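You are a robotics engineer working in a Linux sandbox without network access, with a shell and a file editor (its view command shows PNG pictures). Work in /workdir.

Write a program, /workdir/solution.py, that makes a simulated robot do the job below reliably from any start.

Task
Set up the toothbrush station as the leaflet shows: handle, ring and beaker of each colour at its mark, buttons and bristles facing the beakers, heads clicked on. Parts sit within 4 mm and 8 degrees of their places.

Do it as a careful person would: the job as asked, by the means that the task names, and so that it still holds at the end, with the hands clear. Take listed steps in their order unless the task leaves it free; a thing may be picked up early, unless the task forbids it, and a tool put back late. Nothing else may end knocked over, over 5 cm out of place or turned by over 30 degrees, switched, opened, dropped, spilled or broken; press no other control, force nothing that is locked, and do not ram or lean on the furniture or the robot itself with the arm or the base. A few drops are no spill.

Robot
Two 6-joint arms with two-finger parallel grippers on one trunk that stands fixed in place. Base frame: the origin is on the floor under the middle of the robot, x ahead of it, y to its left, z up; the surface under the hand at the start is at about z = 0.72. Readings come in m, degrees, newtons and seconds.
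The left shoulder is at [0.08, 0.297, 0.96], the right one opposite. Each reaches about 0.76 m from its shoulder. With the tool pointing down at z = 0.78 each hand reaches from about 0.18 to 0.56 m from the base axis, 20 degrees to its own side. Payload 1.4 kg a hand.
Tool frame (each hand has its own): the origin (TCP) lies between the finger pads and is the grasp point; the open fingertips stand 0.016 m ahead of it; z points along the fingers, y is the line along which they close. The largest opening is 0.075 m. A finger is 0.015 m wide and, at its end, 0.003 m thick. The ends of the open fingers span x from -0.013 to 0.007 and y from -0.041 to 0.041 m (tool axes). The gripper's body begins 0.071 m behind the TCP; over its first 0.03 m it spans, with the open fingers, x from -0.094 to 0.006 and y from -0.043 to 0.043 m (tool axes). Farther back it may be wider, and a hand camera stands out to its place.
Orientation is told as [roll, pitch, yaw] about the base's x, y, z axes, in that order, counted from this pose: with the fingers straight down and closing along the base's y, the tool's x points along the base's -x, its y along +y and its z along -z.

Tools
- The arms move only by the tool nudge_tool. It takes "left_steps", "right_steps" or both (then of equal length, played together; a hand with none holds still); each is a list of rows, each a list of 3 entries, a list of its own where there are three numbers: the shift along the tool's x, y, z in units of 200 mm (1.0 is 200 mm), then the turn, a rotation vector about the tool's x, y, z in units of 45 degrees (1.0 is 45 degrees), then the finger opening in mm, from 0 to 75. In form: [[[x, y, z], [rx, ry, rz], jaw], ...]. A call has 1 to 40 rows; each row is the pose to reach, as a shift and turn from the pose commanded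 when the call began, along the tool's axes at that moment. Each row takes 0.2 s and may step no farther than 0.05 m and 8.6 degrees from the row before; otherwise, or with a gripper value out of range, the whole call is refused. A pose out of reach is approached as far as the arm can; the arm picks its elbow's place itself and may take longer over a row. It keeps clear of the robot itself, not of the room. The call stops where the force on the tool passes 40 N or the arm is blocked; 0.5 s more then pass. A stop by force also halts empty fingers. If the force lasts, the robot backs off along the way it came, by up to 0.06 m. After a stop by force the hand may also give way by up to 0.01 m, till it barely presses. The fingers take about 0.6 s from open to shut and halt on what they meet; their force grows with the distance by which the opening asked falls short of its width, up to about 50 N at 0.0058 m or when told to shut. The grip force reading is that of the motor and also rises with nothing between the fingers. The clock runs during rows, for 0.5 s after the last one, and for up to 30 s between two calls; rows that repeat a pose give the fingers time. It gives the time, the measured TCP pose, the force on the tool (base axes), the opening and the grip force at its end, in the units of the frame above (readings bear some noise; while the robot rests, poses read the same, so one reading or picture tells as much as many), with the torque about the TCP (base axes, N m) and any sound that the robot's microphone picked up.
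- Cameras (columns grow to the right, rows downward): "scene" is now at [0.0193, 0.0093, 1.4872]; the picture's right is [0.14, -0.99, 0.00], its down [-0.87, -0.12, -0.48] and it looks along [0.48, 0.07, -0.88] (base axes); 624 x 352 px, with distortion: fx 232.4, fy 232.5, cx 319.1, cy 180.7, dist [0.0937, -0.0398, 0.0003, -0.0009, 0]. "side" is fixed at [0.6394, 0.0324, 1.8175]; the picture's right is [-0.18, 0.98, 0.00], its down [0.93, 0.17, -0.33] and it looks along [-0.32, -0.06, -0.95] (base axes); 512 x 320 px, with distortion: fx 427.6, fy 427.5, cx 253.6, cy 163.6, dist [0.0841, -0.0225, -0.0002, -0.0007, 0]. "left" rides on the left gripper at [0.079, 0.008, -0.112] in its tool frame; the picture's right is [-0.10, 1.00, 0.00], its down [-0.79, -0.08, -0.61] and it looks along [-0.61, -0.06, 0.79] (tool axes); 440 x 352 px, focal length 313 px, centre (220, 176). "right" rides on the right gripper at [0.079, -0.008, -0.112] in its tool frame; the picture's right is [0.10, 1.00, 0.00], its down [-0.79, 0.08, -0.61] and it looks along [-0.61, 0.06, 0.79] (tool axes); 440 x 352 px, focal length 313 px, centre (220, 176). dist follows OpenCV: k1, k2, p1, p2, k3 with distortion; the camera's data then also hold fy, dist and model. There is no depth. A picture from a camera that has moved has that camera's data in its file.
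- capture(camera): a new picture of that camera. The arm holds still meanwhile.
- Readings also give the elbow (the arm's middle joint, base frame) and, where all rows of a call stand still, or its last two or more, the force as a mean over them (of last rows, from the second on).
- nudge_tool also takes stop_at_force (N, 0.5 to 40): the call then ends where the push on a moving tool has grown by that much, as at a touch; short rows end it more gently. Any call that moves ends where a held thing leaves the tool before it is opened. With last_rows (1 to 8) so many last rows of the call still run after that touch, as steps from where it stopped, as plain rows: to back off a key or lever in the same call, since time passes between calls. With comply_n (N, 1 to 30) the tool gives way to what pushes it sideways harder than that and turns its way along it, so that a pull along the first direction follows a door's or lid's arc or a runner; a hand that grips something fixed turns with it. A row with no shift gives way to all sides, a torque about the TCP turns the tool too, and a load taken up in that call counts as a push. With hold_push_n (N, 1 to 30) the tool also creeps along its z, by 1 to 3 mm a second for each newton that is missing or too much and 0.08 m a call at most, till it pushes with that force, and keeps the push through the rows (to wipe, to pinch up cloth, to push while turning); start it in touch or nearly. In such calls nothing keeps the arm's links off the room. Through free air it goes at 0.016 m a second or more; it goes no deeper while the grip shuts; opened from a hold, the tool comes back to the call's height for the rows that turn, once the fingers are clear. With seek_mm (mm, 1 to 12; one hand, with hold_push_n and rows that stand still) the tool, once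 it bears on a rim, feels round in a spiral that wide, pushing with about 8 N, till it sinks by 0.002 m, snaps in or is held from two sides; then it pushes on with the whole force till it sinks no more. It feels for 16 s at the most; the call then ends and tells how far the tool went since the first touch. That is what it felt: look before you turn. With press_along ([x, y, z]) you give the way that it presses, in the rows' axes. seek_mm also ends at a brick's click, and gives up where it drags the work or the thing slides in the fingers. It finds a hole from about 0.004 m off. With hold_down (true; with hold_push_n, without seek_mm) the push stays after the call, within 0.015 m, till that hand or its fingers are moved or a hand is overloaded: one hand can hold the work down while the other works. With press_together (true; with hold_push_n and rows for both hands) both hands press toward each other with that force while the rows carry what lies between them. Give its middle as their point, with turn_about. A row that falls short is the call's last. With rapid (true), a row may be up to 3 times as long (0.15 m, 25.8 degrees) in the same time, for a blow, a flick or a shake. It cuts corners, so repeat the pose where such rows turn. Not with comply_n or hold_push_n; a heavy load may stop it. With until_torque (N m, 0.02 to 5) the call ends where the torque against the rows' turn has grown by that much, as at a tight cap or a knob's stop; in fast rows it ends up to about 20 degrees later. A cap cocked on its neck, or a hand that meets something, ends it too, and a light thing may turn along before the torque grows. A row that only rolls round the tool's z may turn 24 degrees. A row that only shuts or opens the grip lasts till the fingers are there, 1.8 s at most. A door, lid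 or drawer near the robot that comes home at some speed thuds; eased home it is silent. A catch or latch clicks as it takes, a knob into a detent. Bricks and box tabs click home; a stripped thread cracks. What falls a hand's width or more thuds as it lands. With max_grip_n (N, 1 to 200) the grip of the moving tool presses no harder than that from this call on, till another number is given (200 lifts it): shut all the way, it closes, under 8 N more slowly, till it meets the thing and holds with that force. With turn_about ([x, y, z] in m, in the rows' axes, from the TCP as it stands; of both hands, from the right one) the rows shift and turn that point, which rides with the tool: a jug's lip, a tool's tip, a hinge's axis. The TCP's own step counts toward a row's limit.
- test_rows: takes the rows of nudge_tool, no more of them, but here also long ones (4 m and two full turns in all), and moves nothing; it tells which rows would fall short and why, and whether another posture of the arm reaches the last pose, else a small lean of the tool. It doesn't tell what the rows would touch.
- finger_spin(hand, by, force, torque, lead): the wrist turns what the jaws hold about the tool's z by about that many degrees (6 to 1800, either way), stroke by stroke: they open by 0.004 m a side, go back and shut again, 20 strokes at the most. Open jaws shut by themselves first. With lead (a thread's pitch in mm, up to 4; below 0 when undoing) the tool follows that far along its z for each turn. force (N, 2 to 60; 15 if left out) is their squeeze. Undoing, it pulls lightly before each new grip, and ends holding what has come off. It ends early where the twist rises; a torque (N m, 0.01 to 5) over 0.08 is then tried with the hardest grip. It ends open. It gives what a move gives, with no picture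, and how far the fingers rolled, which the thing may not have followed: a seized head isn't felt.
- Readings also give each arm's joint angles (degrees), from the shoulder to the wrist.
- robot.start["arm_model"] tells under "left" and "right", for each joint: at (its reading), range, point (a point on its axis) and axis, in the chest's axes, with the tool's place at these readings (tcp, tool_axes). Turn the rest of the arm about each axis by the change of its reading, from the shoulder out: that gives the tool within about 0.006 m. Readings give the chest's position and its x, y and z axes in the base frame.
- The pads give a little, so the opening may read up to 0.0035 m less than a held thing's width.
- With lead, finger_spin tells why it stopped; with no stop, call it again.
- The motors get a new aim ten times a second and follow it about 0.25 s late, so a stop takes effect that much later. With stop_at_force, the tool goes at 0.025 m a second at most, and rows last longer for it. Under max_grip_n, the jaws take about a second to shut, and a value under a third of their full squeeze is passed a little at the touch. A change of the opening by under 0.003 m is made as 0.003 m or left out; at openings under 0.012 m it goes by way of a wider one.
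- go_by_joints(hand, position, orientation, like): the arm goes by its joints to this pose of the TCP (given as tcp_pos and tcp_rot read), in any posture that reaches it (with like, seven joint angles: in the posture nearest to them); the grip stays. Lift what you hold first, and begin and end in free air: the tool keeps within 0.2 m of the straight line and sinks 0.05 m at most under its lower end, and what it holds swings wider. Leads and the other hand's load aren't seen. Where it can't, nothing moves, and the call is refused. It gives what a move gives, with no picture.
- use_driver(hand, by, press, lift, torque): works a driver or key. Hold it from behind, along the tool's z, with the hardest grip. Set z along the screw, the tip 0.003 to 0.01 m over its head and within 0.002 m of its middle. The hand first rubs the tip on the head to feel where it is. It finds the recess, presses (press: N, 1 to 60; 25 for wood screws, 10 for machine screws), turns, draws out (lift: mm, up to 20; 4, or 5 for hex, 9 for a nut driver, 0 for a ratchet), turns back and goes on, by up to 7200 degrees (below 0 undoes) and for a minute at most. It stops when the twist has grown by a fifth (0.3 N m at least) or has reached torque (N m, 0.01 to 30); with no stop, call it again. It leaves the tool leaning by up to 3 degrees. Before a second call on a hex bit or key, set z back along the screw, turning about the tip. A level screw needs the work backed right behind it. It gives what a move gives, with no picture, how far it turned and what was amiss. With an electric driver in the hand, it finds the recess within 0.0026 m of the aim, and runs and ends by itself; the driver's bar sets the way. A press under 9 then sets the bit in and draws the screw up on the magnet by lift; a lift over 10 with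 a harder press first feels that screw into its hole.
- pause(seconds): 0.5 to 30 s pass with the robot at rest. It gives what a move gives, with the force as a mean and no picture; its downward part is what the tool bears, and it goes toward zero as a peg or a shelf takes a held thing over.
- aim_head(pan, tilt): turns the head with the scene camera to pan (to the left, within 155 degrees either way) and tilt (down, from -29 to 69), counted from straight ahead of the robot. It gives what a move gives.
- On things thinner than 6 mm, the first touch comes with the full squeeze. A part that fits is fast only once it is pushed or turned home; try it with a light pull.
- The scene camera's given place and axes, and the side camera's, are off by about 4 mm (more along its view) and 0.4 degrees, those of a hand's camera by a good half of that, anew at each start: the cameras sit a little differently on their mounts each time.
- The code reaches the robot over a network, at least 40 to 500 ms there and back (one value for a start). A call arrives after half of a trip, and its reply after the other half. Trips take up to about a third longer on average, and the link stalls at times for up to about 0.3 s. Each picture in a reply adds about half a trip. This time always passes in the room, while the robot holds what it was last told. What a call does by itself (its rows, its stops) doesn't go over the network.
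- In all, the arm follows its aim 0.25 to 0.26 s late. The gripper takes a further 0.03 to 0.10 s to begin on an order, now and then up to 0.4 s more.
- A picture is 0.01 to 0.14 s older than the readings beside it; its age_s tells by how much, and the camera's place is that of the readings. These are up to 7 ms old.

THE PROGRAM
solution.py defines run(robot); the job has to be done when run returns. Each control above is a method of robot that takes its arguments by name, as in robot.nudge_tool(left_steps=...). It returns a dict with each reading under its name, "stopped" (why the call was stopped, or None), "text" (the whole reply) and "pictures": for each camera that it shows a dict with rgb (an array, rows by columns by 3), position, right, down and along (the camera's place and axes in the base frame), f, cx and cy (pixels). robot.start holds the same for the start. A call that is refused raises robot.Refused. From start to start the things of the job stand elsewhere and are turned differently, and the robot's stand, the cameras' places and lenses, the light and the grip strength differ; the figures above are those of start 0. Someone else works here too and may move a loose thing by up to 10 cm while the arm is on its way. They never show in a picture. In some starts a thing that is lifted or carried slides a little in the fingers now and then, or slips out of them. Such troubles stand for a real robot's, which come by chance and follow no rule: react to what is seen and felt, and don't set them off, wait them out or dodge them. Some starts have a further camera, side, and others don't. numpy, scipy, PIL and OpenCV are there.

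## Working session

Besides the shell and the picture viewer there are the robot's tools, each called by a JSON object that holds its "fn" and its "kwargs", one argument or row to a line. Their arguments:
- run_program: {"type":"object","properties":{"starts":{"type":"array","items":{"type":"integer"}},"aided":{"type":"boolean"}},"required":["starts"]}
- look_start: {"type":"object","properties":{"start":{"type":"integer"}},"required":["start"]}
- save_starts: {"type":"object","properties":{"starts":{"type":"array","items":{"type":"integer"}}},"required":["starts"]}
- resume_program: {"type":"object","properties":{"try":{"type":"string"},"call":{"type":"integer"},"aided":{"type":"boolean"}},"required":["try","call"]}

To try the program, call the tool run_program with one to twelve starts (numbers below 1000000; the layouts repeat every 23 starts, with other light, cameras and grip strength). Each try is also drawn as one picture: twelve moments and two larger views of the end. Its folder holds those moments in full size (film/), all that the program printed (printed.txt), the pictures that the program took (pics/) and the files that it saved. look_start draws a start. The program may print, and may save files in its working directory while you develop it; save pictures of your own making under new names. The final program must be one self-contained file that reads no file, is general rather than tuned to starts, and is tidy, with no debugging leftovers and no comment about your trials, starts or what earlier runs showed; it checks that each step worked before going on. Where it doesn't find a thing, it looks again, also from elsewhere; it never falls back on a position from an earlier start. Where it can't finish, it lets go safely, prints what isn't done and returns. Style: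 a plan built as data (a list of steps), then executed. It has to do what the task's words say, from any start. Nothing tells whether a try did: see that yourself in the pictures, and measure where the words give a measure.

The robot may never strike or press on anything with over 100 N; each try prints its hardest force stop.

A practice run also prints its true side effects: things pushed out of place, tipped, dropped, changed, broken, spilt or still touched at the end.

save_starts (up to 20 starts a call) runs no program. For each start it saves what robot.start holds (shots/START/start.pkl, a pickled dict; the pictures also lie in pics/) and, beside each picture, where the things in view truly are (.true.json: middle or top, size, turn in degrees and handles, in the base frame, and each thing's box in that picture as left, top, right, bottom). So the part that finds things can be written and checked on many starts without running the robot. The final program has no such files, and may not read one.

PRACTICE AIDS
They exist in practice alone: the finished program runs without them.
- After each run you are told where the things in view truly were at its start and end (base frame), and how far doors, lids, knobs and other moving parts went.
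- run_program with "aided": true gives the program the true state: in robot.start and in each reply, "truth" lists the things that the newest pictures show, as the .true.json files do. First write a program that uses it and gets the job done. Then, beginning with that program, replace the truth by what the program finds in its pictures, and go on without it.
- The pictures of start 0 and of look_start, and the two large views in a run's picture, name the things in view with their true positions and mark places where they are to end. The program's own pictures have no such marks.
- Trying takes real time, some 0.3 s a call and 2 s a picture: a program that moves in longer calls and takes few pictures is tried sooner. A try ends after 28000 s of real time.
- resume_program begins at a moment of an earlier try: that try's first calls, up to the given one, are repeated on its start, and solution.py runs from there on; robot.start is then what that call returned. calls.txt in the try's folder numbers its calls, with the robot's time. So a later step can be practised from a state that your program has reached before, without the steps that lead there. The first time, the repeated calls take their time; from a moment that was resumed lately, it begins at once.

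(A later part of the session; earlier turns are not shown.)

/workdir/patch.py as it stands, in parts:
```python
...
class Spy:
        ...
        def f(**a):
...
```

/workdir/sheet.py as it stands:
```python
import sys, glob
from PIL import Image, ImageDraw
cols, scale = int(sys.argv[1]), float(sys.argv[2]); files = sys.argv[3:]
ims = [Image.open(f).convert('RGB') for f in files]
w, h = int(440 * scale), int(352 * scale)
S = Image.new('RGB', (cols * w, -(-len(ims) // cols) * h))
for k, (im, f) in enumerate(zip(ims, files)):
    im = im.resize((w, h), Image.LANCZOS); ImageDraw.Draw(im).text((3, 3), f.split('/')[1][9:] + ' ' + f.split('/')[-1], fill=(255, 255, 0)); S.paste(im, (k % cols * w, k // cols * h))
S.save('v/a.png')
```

{"fn": "run_program", "kwargs": {
  "starts": [1024,1025,1026,1027,1028,1029,1030,1031,1032,1033,1034,1035]
}}

```text
start 1024: the program ran to its end; ended at 1828 s after 714 calls; force stops 0; side effects: none; picture: runs/052_start1024/film.png
truly, at the start (base frame, m): toothbrush station base middle [0.545, 0.096, 0.737], turned -103.0 degrees; blue brush handle middle [0.62, 0.384, 0.796], turned -90.0 degrees; blue marker ring middle [0.417, 0.423, 0.729], turned -81.0 degrees; pink brush handle middle [0.62, 0.508, 0.796], turned -90.0 degrees; pink marker ring middle [0.432, 0.34, 0.729], turned -100.0 degrees; green brush handle middle [0.62, 0.322, 0.796], turned -90.0 degrees; green marker ring middle [0.447, 0.477, 0.729], turned 101.0 degrees; yellow brush handle middle [0.62, 0.446, 0.796], turned -90.0 degrees; yellow marker ring middle [0.461, 0.402, 0.729], turned 162.0 degrees; blue rinsing beaker middle [0.535, -0.27, 0.764], turned -90.0 degrees; pink rinsing beaker middle [0.44, -0.16, 0.764], turned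 -90.0 degrees; green rinsing beaker middle [0.535, -0.16, 0.764], turned -90.0 degrees; yellow rinsing beaker middle [0.44, -0.27, 0.764], turned -90.0 degrees; mint toothpaste dispenser middle [0.628, -0.29, 0.779], turned -90.0 degrees; sand timer middle [0.628, -0.215, 0.766], turned -90.0 degrees; orange toothpaste dispenser middle [0.628, -0.14, 0.779], turned -90.0 degrees
truly, at the end (base frame, m): toothbrush station base middle [0.446, 0.102, 0.737], turned -90.0 degrees; blue brush handle middle [0.486, 0.213, 0.801], turned -90.0 degrees; blue marker ring middle [0.486, 0.214, 0.85], turned -77.0 degrees; pink brush handle middle [0.486, 0.139, 0.801], turned -90.0 degrees; pink marker ring middle [0.485, 0.139, 0.85], turned -179.0 degrees; green brush handle middle [0.486, 0.065, 0.801], turned -90.0 degrees; green marker ring middle [0.485, 0.065, 0.85], turned 79.0 degrees; yellow brush handle middle [0.486, -0.009, 0.801], turned -90.0 degrees; yellow marker ring middle [0.486, -0.009, 0.85], turned 158.0 degrees; blue rinsing beaker middle [0.419, 0.213, 0.769], turned -89.0 degrees; pink rinsing beaker middle [0.418, 0.14, 0.769], turned -69.0 degrees; green rinsing beaker middle [0.417, 0.064, 0.769], turned -71.0 degrees; yellow rinsing beaker middle [0.419, -0.009, 0.769], turned -70.0 degrees; mint toothpaste dispenser middle [0.486, 0.176, 0.784], turned -106.0 degrees; sand timer middle [0.486, 0.103, 0.771], turned -138.0 degrees; orange toothpaste dispenser middle [0.486, 0.028, 0.784], turned -71.0 degrees

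start 1025: the program ran to its end; ended at 1574 s after 694 calls; force stops 0; side effects: none; picture: runs/052_start1025/film.png
truly, at the start (base frame, m): toothbrush station base middle [0.549, -0.005, 0.737], turned -91.0 degrees; blue brush handle middle [0.57, 0.284, 0.796], turned -90.0 degrees; blue marker ring middle [0.431, 0.372, 0.729], turned -99.0 degrees; pink brush handle middle [0.57, 0.408, 0.796], turned -90.0 degrees; pink marker ring middle [0.39, 0.222, 0.729], turned -90.0 degrees; green brush handle middle [0.57, 0.222, 0.796], turned -90.0 degrees; green marker ring middle [0.428, 0.421, 0.729], turned 66.0 degrees; yellow brush handle middle [0.57, 0.346, 0.796], turned -90.0 degrees; yellow marker ring middle [0.437, 0.241, 0.729], turned -43.0 degrees; blue rinsing beaker middle [0.485, -0.37, 0.764], turned -90.0 degrees; pink rinsing beaker middle [0.39, -0.26, 0.764], turned -90.0 degrees; green rinsing beaker middle [0.485, -0.26, 0.764], turned -90.0 degrees; yellow rinsing beaker middle [0.39, -0.37, 0.764], turned -90.0 degrees; mint toothpaste dispenser middle [0.578, -0.39, 0.779], turned -90.0 degrees; sand timer middle [0.578, -0.315, 0.766], turned -90.0 degrees; orange toothpaste dispenser middle [0.578, -0.24, 0.779], turned -90.0 degrees
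truly, at the end (base frame, m): toothbrush station base middle [0.446, -0.006, 0.737], turned -93.0 degrees; blue brush handle middle [0.492, 0.102, 0.801], turned -93.0 degrees; pink brush handle middle [0.488, 0.028, 0.801], turned -93.0 degrees; pink marker ring middle [0.488, 0.028, 0.85], turned -103.0 degrees; green brush handle middle [0.483, -0.045, 0.801], turned -94.0 degrees; yellow brush handle middle [0.479, -0.119, 0.801], turned -94.0 degrees; yellow marker ring middle [0.479, -0.119, 0.85], turned -67.0 degrees; blue rinsing beaker middle [0.425, 0.106, 0.769], turned -114.0 degrees; pink rinsing beaker middle [0.421, 0.034, 0.769], turned -102.0 degrees; green rinsing beaker middle [0.417, -0.041, 0.769], turned -73.0 degrees; yellow rinsing beaker middle [0.412, -0.114, 0.769], turned -84.0 degrees; mint toothpaste dispenser middle [0.49, 0.066, 0.784], turned -116.0 degrees; sand timer middle [0.486, -0.008, 0.771], turned -144.0 degrees; orange toothpaste dispenser middle [0.482, -0.082, 0.784], turned -73.0 degrees; brush head middle [0.481, -0.045, 0.889], turned -88.0 degrees; brush head middle [0.485, 0.029, 0.889], turned -93.0 degrees

start 1026: the program ran to its end; ended at 1679 s after 702 calls; force stops 0; side effects: none; picture: runs/052_start1026/film.png
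truly, at the start (base frame, m): toothbrush station base middle [0.402, 0.055, 0.737], turned -83.0 degrees; blue brush handle middle [0.47, 0.334, 0.796], turned -90.0 degrees; blue marker ring middle [0.312, 0.399, 0.729], turned -176.0 degrees; pink brush handle middle [0.47, 0.458, 0.796], turned -90.0 degrees; pink marker ring middle [0.29, 0.272, 0.729], turned -90.0 degrees; green brush handle middle [0.47, 0.272, 0.796], turned -90.0 degrees; green marker ring middle [0.331, 0.482, 0.729], turned -29.0 degrees; yellow brush handle middle [0.47, 0.396, 0.796], turned -90.0 degrees; yellow marker ring middle [0.28, 0.347, 0.729], turned -170.0 degrees; blue rinsing beaker middle [0.385, -0.32, 0.764], turned -90.0 degrees; pink rinsing beaker middle [0.29, -0.21, 0.764], turned -90.0 degrees; green rinsing beaker middle [0.385, -0.21, 0.764], turned -90.0 degrees; yellow rinsing beaker middle [0.29, -0.32, 0.764], turned -90.0 degrees; mint toothpaste dispenser middle [0.478, -0.34, 0.779], turned -90.0 degrees; sand timer middle [0.437, -0.152, 0.766], turned 4.0 degrees; orange toothpaste dispenser middle [0.478, -0.19, 0.779], turned -90.0 degrees
truly, at the end (base frame, m): toothbrush station base middle [0.402, 0.055, 0.737], turned -83.0 degrees; blue brush handle middle [0.427, 0.17, 0.801], turned -83.0 degrees; blue marker ring middle [0.428, 0.17, 0.85], turned 164.0 degrees; pink brush handle middle [0.436, 0.097, 0.801], turned -83.0 degrees; green brush handle middle [0.446, 0.024, 0.801], turned -83.0 degrees; yellow brush handle middle [0.455, -0.05, 0.801], turned -83.0 degrees; yellow marker ring middle [0.455, -0.05, 0.85], turned -119.0 degrees; blue rinsing beaker middle [0.361, 0.161, 0.769], turned -113.0 degrees; pink rinsing beaker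 middle [0.371, 0.088, 0.769], turned -123.0 degrees; green rinsing beaker middle [0.379, 0.015, 0.769], turned -64.0 degrees; yellow rinsing beaker middle [0.389, -0.058, 0.769], turned -123.0 degrees; mint toothpaste dispenser middle [0.432, 0.134, 0.784], turned -114.0 degrees; sand timer middle [0.442, 0.061, 0.771], turned 30.0 degrees; orange toothpaste dispenser middle [0.451, -0.013, 0.784], turned -63.0 degrees; brush head middle [0.453, -0.05, 0.889], turned -82.0 degrees; brush head middle [0.425, 0.17, 0.889], turned -85.0 degrees

start 1027: the program ran to its end; ended at 1729 s after 740 calls; force stops 0; side effects: none; picture: runs/052_start1027/film.png
truly, at the start (base frame, m): toothbrush station base middle [0.513, -0.054, 0.737], turned -79.0 degrees; blue brush handle middle [0.57, 0.234, 0.796], turned -90.0 degrees; blue marker ring middle [0.388, 0.333, 0.729], turned -166.0 degrees; pink brush handle middle [0.57, 0.358, 0.796], turned -90.0 degrees; pink marker ring middle [0.351, 0.197, 0.729], turned -144.0 degrees; green brush handle middle [0.57, 0.172, 0.796], turned -90.0 degrees; green marker ring middle [0.423, 0.375, 0.729], turned -133.0 degrees; yellow brush handle middle [0.57, 0.296, 0.796], turned -90.0 degrees; yellow marker ring middle [0.424, 0.261, 0.729], turned -52.0 degrees; blue rinsing beaker middle [0.478, -0.42, 0.764], turned -91.0 degrees; pink rinsing beaker middle [0.386, -0.308, 0.764], turned -91.0 degrees; green rinsing beaker middle [0.481, -0.31, 0.764], turned -91.0 degrees; yellow rinsing beaker middle [0.383, -0.418, 0.764], turned -91.0 degrees; mint toothpaste dispenser middle [0.57, -0.442, 0.779], turned -91.0 degrees; sand timer middle [0.605, -0.356, 0.767], turned -27.0 degrees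; orange toothpaste dispenser middle [0.574, -0.292, 0.779], turned -91.0 degrees
truly, at the end (base frame, m): toothbrush station base middle [0.404, -0.045, 0.737], turned -91.0 degrees; blue brush handle middle [0.445, 0.066, 0.801], turned -90.0 degrees; blue marker ring middle [0.445, 0.066, 0.85], turned 157.0 degrees; pink brush handle middle [0.444, -0.008, 0.801], turned -91.0 degrees; pink marker ring middle [0.443, -0.008, 0.85], turned -146.0 degrees; green brush handle middle [0.443, -0.082, 0.801], turned -91.0 degrees; green marker ring middle [0.443, -0.081, 0.85], turned 156.0 degrees; yellow brush handle middle [0.443, -0.156, 0.801], turned -91.0 degrees; yellow marker ring middle [0.443, -0.156, 0.85], turned -82.0 degrees; blue rinsing beaker middle [0.378, 0.067, 0.769], turned -118.0 degrees; pink rinsing beaker middle [0.377, -0.007, 0.769], turned -69.0 degrees; green rinsing beaker middle [0.375, -0.083, 0.769], turned -49.0 degrees; yellow rinsing beaker middle [0.374, -0.155, 0.769], turned -69.0 degrees; mint toothpaste dispenser middle [0.445, 0.029, 0.784], turned -100.0 degrees; sand timer middle [0.443, -0.045, 0.771], turned 21.0 degrees; orange toothpaste dispenser middle [0.443, -0.119, 0.784], turned -71.0 degrees

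start 1028: the program ran to its end; ended at 1467 s after 672 calls; force stops 0; side effects: none; picture: runs/052_start1028/film.png
truly, at the start (base frame, m): toothbrush station base middle [0.484, -0.005, 0.737], turned -86.0 degrees; blue brush handle middle [0.52, 0.284, 0.796], turned -90.0 degrees; blue marker ring middle [0.298, 0.354, 0.729], turned 180.0 degrees; pink brush handle middle [0.52, 0.408, 0.796], turned -90.0 degrees; pink marker ring middle [0.318, 0.244, 0.729], turned 145.0 degrees; green brush handle middle [0.52, 0.222, 0.796], turned -90.0 degrees; green marker ring middle [0.34, 0.408, 0.729], turned -90.0 degrees; yellow brush handle middle [0.52, 0.346, 0.796], turned -90.0 degrees; yellow marker ring middle [0.366, 0.261, 0.729], turned 65.0 degrees; blue rinsing beaker middle [0.435, -0.37, 0.764], turned -90.0 degrees; pink rinsing beaker middle [0.34, -0.26, 0.764], turned -90.0 degrees; green rinsing beaker middle [0.435, -0.26, 0.764], turned -90.0 degrees; yellow rinsing beaker middle [0.34, -0.37, 0.764], turned -90.0 degrees; mint toothpaste dispenser middle [0.528, -0.39, 0.779], turned -90.0 degrees; sand timer middle [0.528, -0.315, 0.766], turned -90.0 degrees; orange toothpaste dispenser middle [0.528, -0.24, 0.779], turned -90.0 degrees
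truly, at the end (base frame, m): toothbrush station base middle [0.447, 0.006, 0.737], turned -89.0 degrees; blue brush handle middle [0.484, 0.117, 0.801], turned -89.0 degrees; pink brush handle middle [0.485, 0.044, 0.801], turned -89.0 degrees; pink marker ring middle [0.485, 0.043, 0.85], turned 127.0 degrees; green brush handle middle [0.487, -0.03, 0.801], turned -88.0 degrees; green marker ring middle [0.487, -0.031, 0.85], turned -98.0 degrees; yellow brush handle middle [0.49, -0.105, 0.801], turned -88.0 degrees; yellow marker ring middle [0.49, -0.105, 0.85], turned 25.0 degrees; blue rinsing beaker middle [0.416, 0.116, 0.769], turned -109.0 degrees; pink rinsing beaker middle [0.419, 0.042, 0.769], turned -139.0 degrees; green rinsing beaker middle [0.419, -0.032, 0.769], turned -72.0 degrees; yellow rinsing beaker middle [0.423, -0.107, 0.769], turned -80.0 degrees; mint toothpaste dispenser middle [0.485, 0.081, 0.784], turned -102.0 degrees; sand timer middle [0.487, 0.007, 0.771], turned -139.0 degrees; orange toothpaste dispenser middle [0.489, -0.068, 0.784], turned -72.0 degrees; brush head middle [0.488, -0.105, 0.889], turned -86.0 degrees

start 1029: the program ran to its end; ended at 2107 s after 742 calls; force stops 0; side effects: none; picture: runs/052_start1029/film.png
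truly, at the start (base frame, m): toothbrush station base middle [0.516, -0.024, 0.737], turned 4.0 degrees; blue brush handle middle [0.618, 0.238, 0.796], turned -90.0 degrees; blue marker ring middle [0.477, 0.294, 0.729], turned 106.0 degrees; pink brush handle middle [0.617, 0.362, 0.796], turned -90.0 degrees; pink marker ring middle [0.424, 0.204, 0.729], turned 14.0 degrees; green brush handle middle [0.618, 0.176, 0.796], turned -90.0 degrees; green marker ring middle [0.46, 0.357, 0.729], turned 38.0 degrees; yellow brush handle middle [0.617, 0.3, 0.796], turned -90.0 degrees; yellow marker ring middle [0.429, 0.248, 0.729], turned -169.0 degrees; blue rinsing beaker middle [0.535, -0.42, 0.764], turned -90.0 degrees; pink rinsing beaker middle [0.44, -0.31, 0.764], turned -90.0 degrees; green rinsing beaker middle [0.535, -0.31, 0.764], turned -90.0 degrees; yellow rinsing beaker middle [0.44, -0.42, 0.764], turned -90.0 degrees; mint toothpaste dispenser middle [0.628, -0.44, 0.779], turned -90.0 degrees; sand timer middle [0.661, -0.353, 0.767], turned 47.0 degrees; orange toothpaste dispenser middle [0.628, -0.29, 0.779], turned -90.0 degrees
truly, at the end (base frame, m): toothbrush station base middle [0.414, -0.037, 0.737], turned -91.0 degrees; blue brush handle middle [0.456, 0.074, 0.801], turned -91.0 degrees; blue marker ring middle [0.456, 0.073, 0.85], turned 98.0 degrees; pink brush handle middle [0.455, 0.0, 0.801], turned -91.0 degrees; pink marker ring middle [0.454, 0.0, 0.85], turned 19.0 degrees; green brush handle middle [0.454, -0.074, 0.801], turned -91.0 degrees; green marker ring middle [0.454, -0.074, 0.85], turned 37.0 degrees; yellow brush handle middle [0.453, -0.148, 0.801], turned -91.0 degrees; yellow marker ring middle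 [0.453, -0.148, 0.85], turned -140.0 degrees; blue rinsing beaker middle [0.389, 0.076, 0.769], turned -109.0 degrees; pink rinsing beaker middle [0.388, 0.001, 0.769], turned -69.0 degrees; green rinsing beaker middle [0.387, -0.074, 0.769], turned -51.0 degrees; yellow rinsing beaker middle [0.386, -0.147, 0.769], turned -69.0 degrees; mint toothpaste dispenser middle [0.456, 0.037, 0.784], turned -99.0 degrees; sand timer middle [0.455, -0.037, 0.771], turned 100.0 degrees; orange toothpaste dispenser middle [0.453, -0.111, 0.784], turned -70.0 degrees

start 1030: the program ran to its end; ended at 1665 s after 767 calls; force stops 0; side effects: none; picture: runs/052_start1030/film.png
truly, at the start (base frame, m): toothbrush station base middle [0.438, -0.055, 0.737], turned -90.0 degrees; blue brush handle middle [0.47, 0.234, 0.796], turned -90.0 degrees; blue marker ring middle [0.225, 0.268, 0.724], turned -156.0 degrees; pink brush handle middle [0.47, 0.358, 0.796], turned -90.0 degrees; pink marker ring middle [0.335, 0.19, 0.729], turned 117.0 degrees; green brush handle middle [0.47, 0.172, 0.796], turned -90.0 degrees; green marker ring middle [0.25, 0.322, 0.729], turned -126.0 degrees; yellow brush handle middle [0.47, 0.296, 0.796], turned -90.0 degrees; yellow marker ring middle [0.262, 0.231, 0.729], turned 93.0 degrees; blue rinsing beaker middle [0.385, -0.42, 0.764], turned -90.0 degrees; pink rinsing beaker middle [0.29, -0.31, 0.764], turned -90.0 degrees; green rinsing beaker middle [0.385, -0.31, 0.764], turned -90.0 degrees; yellow rinsing beaker middle [0.29, -0.42, 0.764], turned -90.0 degrees; mint toothpaste dispenser middle [0.478, -0.44, 0.779], turned -90.0 degrees; sand timer middle [0.478, -0.365, 0.766], turned -90.0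 degrees; orange toothpaste dispenser middle [0.478, -0.29, 0.779], turned -90.0 degrees
truly, at the end (base frame, m): toothbrush station base middle [0.404, -0.04, 0.737], turned -90.0 degrees; blue brush handle middle [0.443, 0.072, 0.801], turned -90.0 degrees; blue marker ring middle [0.444, 0.071, 0.85], turned -5.0 degrees; pink brush handle middle [0.444, -0.003, 0.801], turned -90.0 degrees; pink marker ring middle [0.444, -0.003, 0.85], turned 149.0 degrees; green brush handle middle [0.444, -0.076, 0.801], turned -90.0 degrees; green marker ring middle [0.445, -0.076, 0.85], turned -77.0 degrees; yellow brush handle middle [0.445, -0.15, 0.801], turned -90.0 degrees; yellow marker ring middle [0.445, -0.15, 0.85], turned 144.0 degrees; blue rinsing beaker middle [0.376, 0.071, 0.769], turned -109.0 degrees; pink rinsing beaker middle [0.377, -0.002, 0.769], turned -110.0 degrees; green rinsing beaker middle [0.378, -0.076, 0.769], turned -120.0 degrees; yellow rinsing beaker middle [0.376, -0.151, 0.769], turned -99.0 degrees; mint toothpaste dispenser middle [0.445, 0.035, 0.784], turned -101.0 degrees; sand timer middle [0.445, -0.039, 0.771], turned -141.0 degrees; orange toothpaste dispenser middle [0.444, -0.113, 0.784], turned -53.0 degrees

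start 1031: the program ran to its end; ended at 2039 s after 833 calls; force stops 0; side effects: none; picture: runs/052_start1031/film.png
truly, at the start (base frame, m): toothbrush station base middle [0.423, 0.049, 0.737], turned -71.0 degrees; blue brush handle middle [0.52, 0.334, 0.796], turned -90.0 degrees; blue marker ring middle [0.299, 0.401, 0.729], turned 140.0 degrees; pink brush handle middle [0.52, 0.458, 0.796], turned -90.0 degrees; pink marker ring middle [0.298, 0.311, 0.729], turned -94.0 degrees; green brush handle middle [0.52, 0.272, 0.796], turned -90.0 degrees; green marker ring middle [0.316, 0.494, 0.73], turned 135.0 degrees; yellow brush handle middle [0.52, 0.396, 0.796], turned -90.0 degrees; yellow marker ring middle [0.367, 0.372, 0.729], turned 20.0 degrees; blue rinsing beaker middle [0.435, -0.32, 0.764], turned -90.0 degrees; pink rinsing beaker middle [0.34, -0.21, 0.764], turned -90.0 degrees; green rinsing beaker middle [0.435, -0.21, 0.764], turned -90.0 degrees; yellow rinsing beaker middle [0.34, -0.32, 0.764], turned -90.0 degrees; mint toothpaste dispenser middle [0.528, -0.34, 0.779], turned -90.0 degrees; sand timer middle [0.528, -0.265, 0.766], turned -90.0 degrees; orange toothpaste dispenser middle [0.528, -0.19, 0.779], turned -90.0 degrees
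truly, at the end (base frame, m): toothbrush station base middle [0.42, 0.053, 0.737], turned -91.0 degrees; blue brush handle middle [0.463, 0.164, 0.801], turned -91.0 degrees; blue marker ring middle [0.463, 0.163, 0.85], turned 146.0 degrees; pink brush handle middle [0.461, 0.089, 0.801], turned -91.0 degrees; green brush handle middle [0.46, 0.016, 0.801], turned -92.0 degrees; green marker ring middle [0.303, 0.514, 0.73], turned 120.0 degrees; yellow brush handle middle [0.458, -0.058, 0.801], turned -91.0 degrees; yellow marker ring middle [0.457, -0.059, 0.85], turned 66.0 degrees; blue rinsing beaker middle [0.396, 0.165, 0.769], turned -120.0 degrees; pink rinsing beaker middle [0.394, 0.092, 0.769], turned -120.0 degrees; green rinsing beaker middle [0.392, 0.018, 0.769], turned -92.0 degrees; yellow rinsing beaker middle [0.391, -0.056, 0.769], turned -120.0 degrees; mint toothpaste dispenser middle [0.463, 0.127, 0.784], turned -110.0 degrees; sand timer middle [0.461, 0.053, 0.771], turned -139.0 degrees; orange toothpaste dispenser middle [0.459, -0.021, 0.784], turned -74.0 degrees; brush head middle [0.459, 0.09, 0.889], turned -93.0 degrees
Not done: set in the green ring (the green ring is stuck in the tray)
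Not done: set in the green head (its ring is not in place)

start 1032: the program ran to its end; ended at 1775 s after 705 calls; force stops 0; side effects: none; picture: runs/052_start1032/film.png
truly, at the start (base frame, m): toothbrush station base middle [0.466, 0.009, 0.737], turned -97.0 degrees; blue brush handle middle [0.57, 0.284, 0.796], turned -90.0 degrees; blue marker ring middle [0.355, 0.36, 0.729], turned -81.0 degrees; pink brush handle middle [0.57, 0.408, 0.796], turned -90.0 degrees; pink marker ring middle [0.389, 0.239, 0.729], turned -111.0 degrees; green brush handle middle [0.57, 0.222, 0.796], turned -90.0 degrees; green marker ring middle [0.41, 0.375, 0.729], turned -76.0 degrees; yellow brush handle middle [0.57, 0.346, 0.796], turned -90.0 degrees; yellow marker ring middle [0.423, 0.3, 0.729], turned 156.0 degrees; blue rinsing beaker middle [0.485, -0.37, 0.764], turned -90.0 degrees; pink rinsing beaker middle [0.39, -0.26, 0.764], turned -90.0 degrees; green rinsing beaker middle [0.485, -0.26, 0.764], turned -90.0 degrees; yellow rinsing beaker middle [0.39, -0.37, 0.764], turned -90.0 degrees; mint toothpaste dispenser middle [0.578, -0.39, 0.779], turned -90.0 degrees; sand timer middle [0.578, -0.315, 0.766], turned -90.0 degrees; orange toothpaste dispenser middle [0.578, -0.24, 0.779], turned -90.0 degrees
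truly, at the end (base frame, m): toothbrush station base middle [0.466, 0.01, 0.737], turned -97.0 degrees; blue brush handle middle [0.52, 0.115, 0.801], turned -97.0 degrees; blue marker ring middle [0.52, 0.115, 0.85], turned -86.0 degrees; pink brush handle middle [0.51, 0.041, 0.801], turned -97.0 degrees; pink marker ring middle [0.51, 0.041, 0.85], turned -44.0 degrees; green brush handle middle [0.501, -0.032, 0.801], turned -97.0 degrees; green marker ring middle [0.5, -0.032, 0.85], turned -78.0 degrees; yellow brush handle middle [0.491, -0.105, 0.801], turned -97.0 degrees; yellow marker ring middle [0.491, -0.106, 0.85], turned 131.0 degrees; blue rinsing beaker middle [0.454, 0.123, 0.769], turned -107.0 degrees; pink rinsing beaker middle [0.444, 0.05, 0.769], turned -137.0 degrees; green rinsing beaker middle [0.434, -0.023, 0.769], turned -77.0 degrees; yellow rinsing beaker middle [0.424, -0.097, 0.769], turned -86.0 degrees; mint toothpaste dispenser middle [0.516, 0.078, 0.784], turned -120.0 degrees; sand timer middle [0.505, 0.005, 0.771], turned -143.0 degrees; orange toothpaste dispenser middle [0.497, -0.068, 0.784], turned -75.0 degrees

start 1033: the program ran to its end; ended at 1571 s after 716 calls; force stops 0; side effects: none; picture: runs/052_start1033/film.png
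truly, at the start (base frame, m): toothbrush station base middle [0.465, -0.001, 0.737], turned -109.0 degrees; blue brush handle middle [0.57, 0.284, 0.796], turned -90.0 degrees; blue marker ring middle [0.353, 0.325, 0.729], turned -169.0 degrees; pink brush handle middle [0.57, 0.408, 0.796], turned -90.0 degrees; pink marker ring middle [0.39, 0.222, 0.729], turned -90.0 degrees; green brush handle middle [0.57, 0.222, 0.796], turned -90.0 degrees; green marker ring middle [0.441, 0.418, 0.729], turned -175.0 degrees; yellow brush handle middle [0.57, 0.346, 0.796], turned -90.0 degrees; yellow marker ring middle [0.428, 0.285, 0.729], turned -20.0 degrees; blue rinsing beaker middle [0.485, -0.37, 0.764], turned -90.0 degrees; pink rinsing beaker middle [0.39, -0.26, 0.764], turned -90.0 degrees; green rinsing beaker middle [0.485, -0.26, 0.764], turned -90.0 degrees; yellow rinsing beaker middle [0.39, -0.37, 0.764], turned -90.0 degrees; mint toothpaste dispenser middle [0.578, -0.39, 0.779], turned -90.0 degrees; sand timer middle [0.578, -0.315, 0.766], turned -90.0 degrees; orange toothpaste dispenser middle [0.578, -0.24, 0.779], turned -90.0 degrees
truly, at the end (base frame, m): toothbrush station base middle [0.461, 0.007, 0.737], turned -89.0 degrees; blue brush handle middle [0.5, 0.118, 0.801], turned -89.0 degrees; blue marker ring middle [0.499, 0.118, 0.85], turned -160.0 degrees; pink brush handle middle [0.5, 0.044, 0.801], turned -89.0 degrees; pink marker ring middle [0.5, 0.044, 0.85], turned -89.0 degrees; green brush handle middle [0.501, -0.03, 0.801], turned -90.0 degrees; green marker ring middle [0.501, -0.03, 0.85], turned -113.0 degrees; yellow brush handle middle [0.502, -0.104, 0.801], turned -90.0 degrees; yellow marker ring middle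 [0.502, -0.104, 0.85], turned -53.0 degrees; blue rinsing beaker middle [0.432, 0.118, 0.769], turned -110.0 degrees; pink rinsing beaker middle [0.433, 0.043, 0.769], turned -129.0 degrees; green rinsing beaker middle [0.435, -0.03, 0.769], turned -60.0 degrees; yellow rinsing beaker middle [0.433, -0.103, 0.772], turned -5.0 degrees; mint toothpaste dispenser middle [0.501, 0.082, 0.784], turned -100.0 degrees; sand timer middle [0.502, 0.008, 0.771], turned -139.0 degrees; orange toothpaste dispenser middle [0.502, -0.067, 0.784], turned -72.0 degrees

start 1034: the program ran to its end; ended at 1727 s after 738 calls; force stops 0; side effects: none; picture: runs/052_start1034/film.png
truly, at the start (base frame, m): toothbrush station base middle [0.492, -0.054, 0.737], turned 118.0 degrees; blue brush handle middle [0.559, 0.235, 0.796], turned -88.0 degrees; blue marker ring middle [0.416, 0.265, 0.729], turned 90.0 degrees; pink brush handle middle [0.556, 0.359, 0.796], turned -88.0 degrees; pink marker ring middle [0.344, 0.163, 0.729], turned 103.0 degrees; green brush handle middle [0.561, 0.173, 0.796], turned -88.0 degrees; green marker ring middle [0.41, 0.376, 0.729], turned 6.0 degrees; yellow brush handle middle [0.558, 0.297, 0.796], turned -88.0 degrees; yellow marker ring middle [0.355, 0.24, 0.729], turned 12.0 degrees; blue rinsing beaker middle [0.485, -0.42, 0.764], turned -90.0 degrees; pink rinsing beaker middle [0.39, -0.31, 0.764], turned -90.0 degrees; green rinsing beaker middle [0.485, -0.31, 0.764], turned -90.0 degrees; yellow rinsing beaker middle [0.39, -0.42, 0.764], turned -90.0 degrees; mint toothpaste dispenser middle [0.578, -0.44, 0.779], turned -90.0 degrees; sand timer middle [0.578, -0.365, 0.766], turned -90.0 degrees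; orange toothpaste dispenser middle [0.578, -0.29, 0.779], turned -90.0 degrees
truly, at the end (base frame, m): toothbrush station base middle [0.397, -0.046, 0.737], turned -90.0 degrees; blue brush handle middle [0.438, 0.065, 0.801], turned -90.0 degrees; blue marker ring middle [0.438, 0.066, 0.85], turned 52.0 degrees; pink brush handle middle [0.437, -0.009, 0.801], turned -90.0 degrees; pink marker ring middle [0.436, -0.009, 0.85], turned 111.0 degrees; green brush handle middle [0.436, -0.083, 0.801], turned -90.0 degrees; green marker ring middle [0.436, -0.083, 0.85], turned 69.0 degrees; yellow brush handle middle [0.436, -0.157, 0.801], turned -90.0 degrees; yellow marker ring middle [0.437, -0.157, 0.85], turned -54.0 degrees; blue rinsing beaker middle [0.37, 0.064, 0.769], turned -110.0 degrees; pink rinsing beaker middle [0.37, -0.009, 0.769], turned -114.0 degrees; green rinsing beaker middle [0.37, -0.082, 0.769], turned -69.0 degrees; yellow rinsing beaker middle [0.369, -0.156, 0.769], turned -70.0 degrees; mint toothpaste dispenser middle [0.438, 0.029, 0.784], turned -108.0 degrees; sand timer middle [0.438, -0.046, 0.771], turned -129.0 degrees; orange toothpaste dispenser middle [0.437, -0.12, 0.784], turned -71.0 degrees

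start 1035: the program ran to its end; ended at 1576 s after 692 calls; force stops 0; side effects: none; picture: runs/052_start1035/film.png
truly, at the start (base frame, m): toothbrush station base middle [0.414, 0.006, 0.737], turned -100.0 degrees; blue brush handle middle [0.47, 0.284, 0.796], turned -90.0 degrees; blue marker ring middle [0.336, 0.312, 0.729], turned 57.0 degrees; pink brush handle middle [0.47, 0.408, 0.796], turned -90.0 degrees; pink marker ring middle [0.29, 0.222, 0.729], turned -90.0 degrees; green brush handle middle [0.47, 0.222, 0.796], turned -90.0 degrees; green marker ring middle [0.309, 0.471, 0.724], turned -50.0 degrees; yellow brush handle middle [0.47, 0.346, 0.796], turned -90.0 degrees; yellow marker ring middle [0.325, 0.268, 0.729], turned 18.0 degrees; blue rinsing beaker middle [0.385, -0.37, 0.764], turned -90.0 degrees; pink rinsing beaker middle [0.29, -0.26, 0.764], turned -90.0 degrees; green rinsing beaker middle [0.385, -0.26, 0.764], turned -90.0 degrees; yellow rinsing beaker middle [0.29, -0.37, 0.764], turned -90.0 degrees; mint toothpaste dispenser middle [0.478, -0.39, 0.779], turned -90.0 degrees; sand timer middle [0.429, -0.201, 0.766], turned -154.0 degrees; orange toothpaste dispenser middle [0.478, -0.24, 0.779], turned -90.0 degrees
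truly, at the end (base frame, m): toothbrush station base middle [0.414, 0.006, 0.737], turned -100.0 degrees; blue brush handle middle [0.472, 0.109, 0.801], turned -100.0 degrees; blue marker ring middle [0.472, 0.108, 0.85], turned 76.0 degrees; pink brush handle middle [0.46, 0.036, 0.801], turned -100.0 degrees; pink marker ring middle [0.46, 0.036, 0.85], turned -139.0 degrees; green brush handle middle [0.447, -0.037, 0.801], turned -100.0 degrees; green marker ring middle [0.447, -0.037, 0.85], turned -124.0 degrees; yellow brush handle middle [0.435, -0.11, 0.801], turned -100.0 degrees; yellow marker ring middle [0.435, -0.11, 0.85], turned -40.0 degrees; blue rinsing beaker middle [0.405, 0.121, 0.769], turned -130.0 degrees; pink rinsing beaker middle [0.394, 0.048, 0.769], turned -150.0 degrees; green rinsing beaker middle [0.381, -0.025, 0.769], turned -152.0 degrees; yellow rinsing beaker middle [0.37, -0.098, 0.769], turned -1.0 degrees; mint toothpaste dispenser middle [0.466, 0.073, 0.784], turned -123.0 degrees; sand timer middle [0.454, 0.0, 0.771], turned -134.0 degrees; orange toothpaste dispenser middle [0.442, -0.073, 0.784], turned -81.0 degrees
```

```bash
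cd /workdir; tail -32 runs/052_start1033/calls.txt | tr '\n' ';'; ls runs/052_start1033/pics | grep png | sort -n | tail -14 | tr '\n' ' '; rm -f v/a.png; python3 sheet.py 4 1 $(ls runs/052_start1033/pics/*.png | sort -t/ -k4 -n | tail -12); for d in runs/052*; do echo $d $(wc -l < $d/calls.txt) $(cat $d/printed.txt | head -3); done
```

```text
685 1504.4 s nudge_tool;686 1507.6 s nudge_tool;687 1507.7 s capture;688 1510.0 s nudge_tool;689 1512.4 s nudge_tool;690 1512.5 s capture;691 1519.1 s nudge_tool;692 1519.2 s capture;693 1526.8 s nudge_tool;694 1527.0 s capture;695 1527.9 s capture;696 1533.8 s nudge_tool;697 1533.9 s capture;698 1535.2 s nudge_tool;699 1535.3 s capture;700 1536.1 s capture;701 1538.9 s nudge_tool;702 1541.8 s nudge_tool;703 1541.9 s capture;704 1545.4 s nudge_tool;705 1545.5 s capture;706 1548.8 s nudge_tool;707 1552.0 s nudge_tool;708 1554.0 s nudge_tool;709 1556.4 s nudge_tool;710 1558.6 s nudge_tool;711 1558.7 s capture;712 1560.5 s nudge_tool;713 1563.3 s nudge_tool;714 1563.4 s capture;715 1567.5 s nudge_tool;716 1571.2 s nudge_tool;744_right.png 746_right.png 749_right.png 752_right.png 754_left.png 756_right.png 757_left.png 760_left.png 762_right.png 763_left.png 766_right.png 768_left.png 774_left.png 777_left.png runs/052_start1024 714
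runs/052_start1025 694
runs/052_start1026 702
runs/052_start1027 740
runs/052_start1028 672
runs/052_start1029 742
runs/052_start1030 767
runs/052_start1031 833 Not done: set in the green ring (the green ring is stuck in the tray) Not done: set in the green head (its ring is not in place)
runs/052_start1032 705
runs/052_start1033 716
runs/052_start1034 738
runs/052_start1035 692
```

View /workdir/v/a.png

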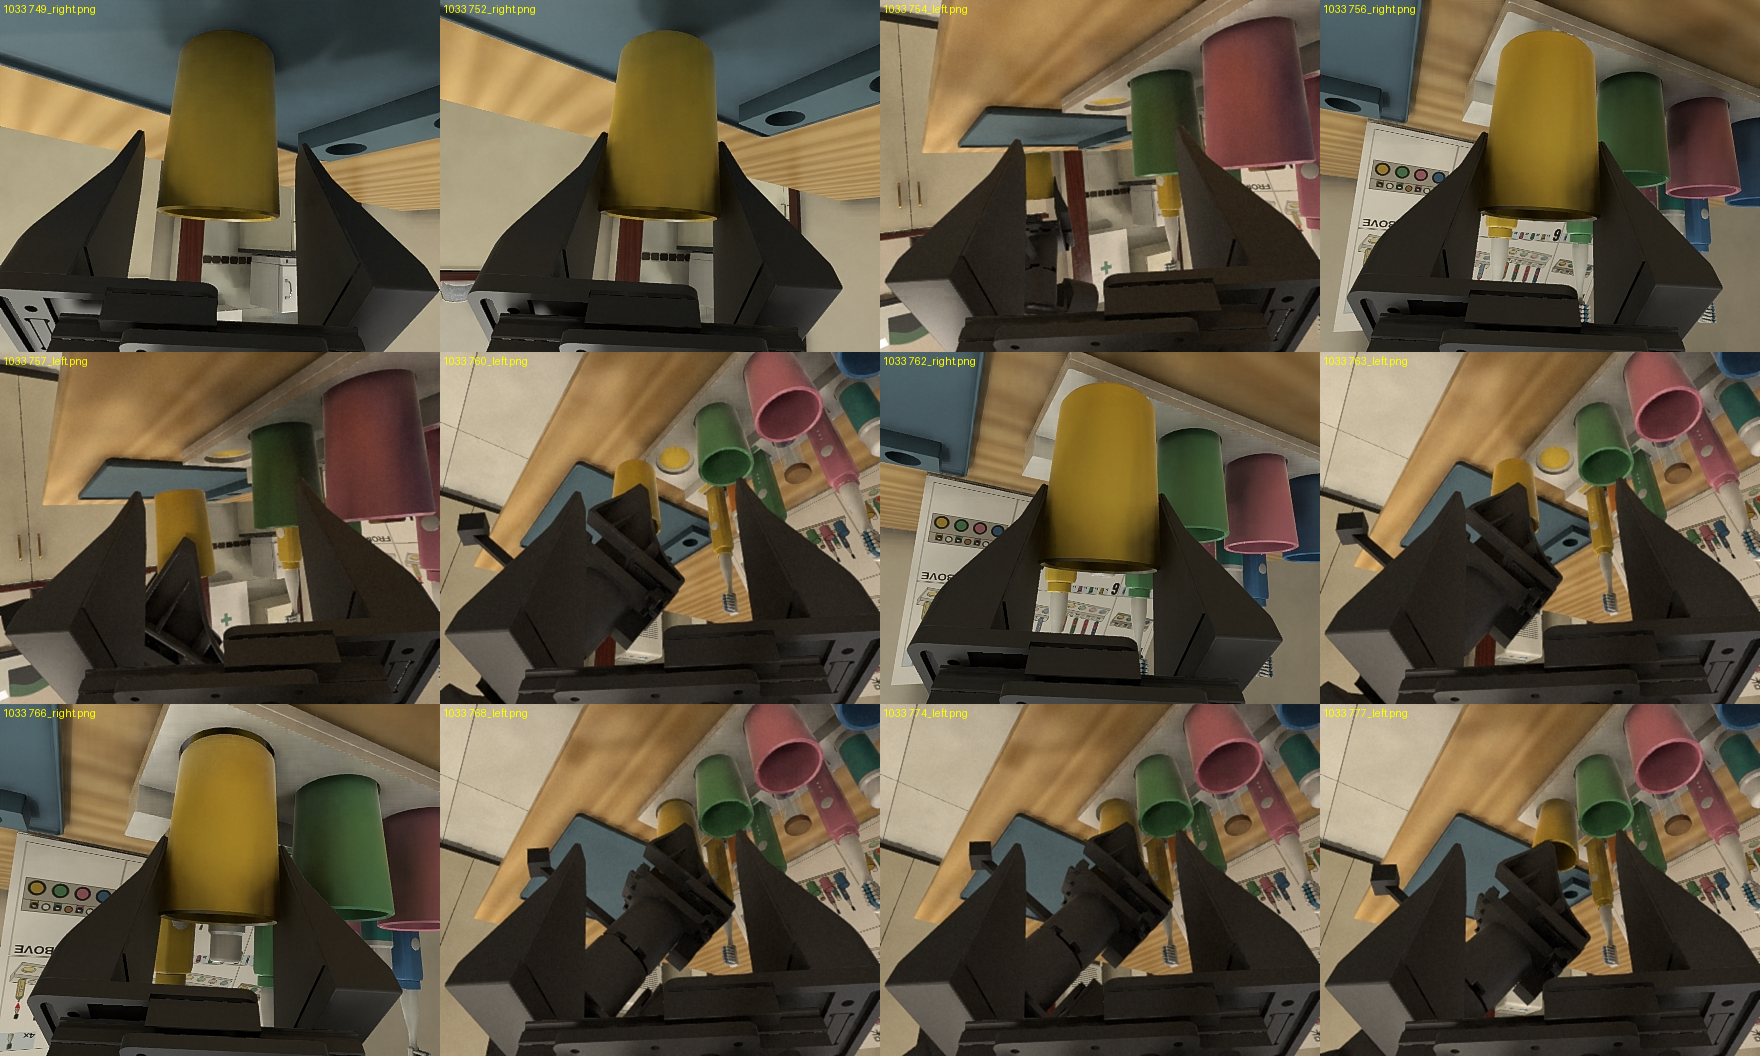

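```bash
cd /workdir; rm -f v/a.png; python3 - <<'EOF'
import cv2,glob,numpy as np
fs=sorted(glob.glob('runs/052_start1033/pics/*.png'),key=lambda f:int(f.split('/')[-1].split('_')[0]))
print([f.split('/')[-1] for f in fs[-24:]])
top=np.hstack([cv2.resize(cv2.imread(f),(330,264)) for f in fs[-18:-12]])
z=[cv2.resize(cv2.imread(f'runs/052_start1033/pics/{n}_left.png')[70:180,185:295],(495,495),interpolation=cv2.INTER_CUBIC) for n in (763,768,774,777)]
cv2.imwrite('v/a.png',np.vstack([top,np.hstack(z)]))
EOF
cat mk.sh; ls -t exp*.py | head -3; cat $(ls -t exp*.py | head -2); ls runs | tail -30 | tr '\n' ' '
```

```text
['719_left.png', '721_right.png', '722_left.png', '725_right.png', '727_left.png', '732_left.png', '735_left.png', '737_right.png', '739_right.png', '742_right.png', '744_right.png', '746_right.png', '749_right.png', '752_right.png', '754_left.png', '756_right.png', '757_left.png', '760_left.png', '762_right.png', '763_left.png', '766_right.png', '768_left.png', '774_left.png', '777_left.png']
cd /workdir; cat src/[a-z]_*.py $1 patch.py > solution.py; python3 -c "import solution"; python3 -m pyflakes solution.py 2>/dev/null | head
exp50.py
exp49.py
exp44.py


_mp = make_plan
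def make_plan(cell):
    return [s for s in _mp(cell) if s.stage in (0, 1, 6, np.inf) or s.title in ('set in the pink handle', 'set in the green handle')]
_peck, _high, _release, _lower = Placing.peck, Placing.is_seen_high, Placing.release, Placing.lower
RNG = np.random.default_rng()
DONE, BLIND = set(), set()
def peck(self, rim, offset):
    part, arm = self.part, self.arm
    if part.kind != 'beaker' or part.name in DONE: return _peck(self, rim, offset)
    DONE.add(part.name)
    if part.colour in ('pink', 'yellow'): BLIND.add(part.name)
    a = RNG.uniform(0, 360); way = turn(a)[:3, 0] * RNG.uniform(4, 5.5)
    seat = seat_of(self.cell, part)
    part.local = inverse(arm.pose) @ frame(seat[:3, :3] @ way) @ part.pose
    arm.settle(self.goal(rim + 3))
    part.local = inverse(arm.pose) @ shift(z=-3.7) @ part.pose
    say('   induced', way)
    _peck(self, rim, offset)
    return True
def high(self):
    if self.part.name in BLIND: BLIND.discard(self.part.name); say('   blind'); return False
    return _high(self)
def release(self, felt_home=True):
    r = _release(self, felt_home)
    t, b = truth_of(self.part)[1], truth_of(self.cell.base)[0]
    if t is not None and self.part.kind == 'beaker': say('   TRUE', r, (inverse(b) @ frame(np.array(t['centre']) * 1e3))[:3, 3] - [MARK_X[self.part.colour], RECESS_Y, 49])
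    return r
Placing.peck, Placing.is_seen_high, Placing.release = peck, high, release


_mp = make_plan
def make_plan(cell):
    return [s for s in _mp(cell) if s.stage in (0, 1, 6, np.inf)]
_enter, _stir, _release = Placing.enter, Placing.stir, Placing.release
RNG = np.random.default_rng()
DONE = set()
def enter(self, rim):
    part, arm = self.part, self.arm
    if part.name in DONE: return _enter(self, rim)
    arm.settle(self.goal(rim + 3)); self.look(self.observer); arm.reach(lambda: self.goal(rim + 3), .8)
    a = RNG.uniform(0, 360); way = turn(a)[:3, 0] * RNG.uniform(3.5, 5.5)
    seat = seat_of(self.cell, part)
    part.local = inverse(arm.pose) @ frame(seat[:3, :3] @ way) @ part.pose
    part.attach(arm.tool)
    arm.settle(self.goal(rim + 3))
    self.peck(rim, np.zeros(2))
    say('   induced', way)
def stir(self):
    if self.part.name in DONE or self.part.colour in ('blue', 'green'): _stir(self)
    else: say('   no stir')
def lower(self):
    try: _lower(self)
    except Trouble:
        if self.part.name in DONE: raise
        say('   not home')
    DONE.add(self.part.name)
def release(self, felt_home=True):
    r = _release(self, felt_home)
    t, b = truth_of(self.part)[1], truth_of(self.cell.base)[0]
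    if t is not None: say('   TRUE', r, (inverse(b) @ frame(np.array(t['centre']) * 1e3))[:3, 3] - [MARK_X[self.part.colour], RECESS_Y, 49])
    return r
_lower = Placing.lower
Placing.enter, Placing.stir, Placing.lower, Placing.release = enter, stir, lower, release
050_start538 050_start539 050_start540 050_start541 050_start542 050_start543 051_start1012 051_start1013 051_start1014 051_start1015 051_start1016 051_start1017 051_start1018 051_start1019 051_start1020 051_start1021 051_start1022 051_start1023 052_start1024 052_start1025 052_start1026 052_start1027 052_start1028 052_start1029 052_start1030 052_start1031 052_start1032 052_start1033 052_start1034 052_start1035 
```

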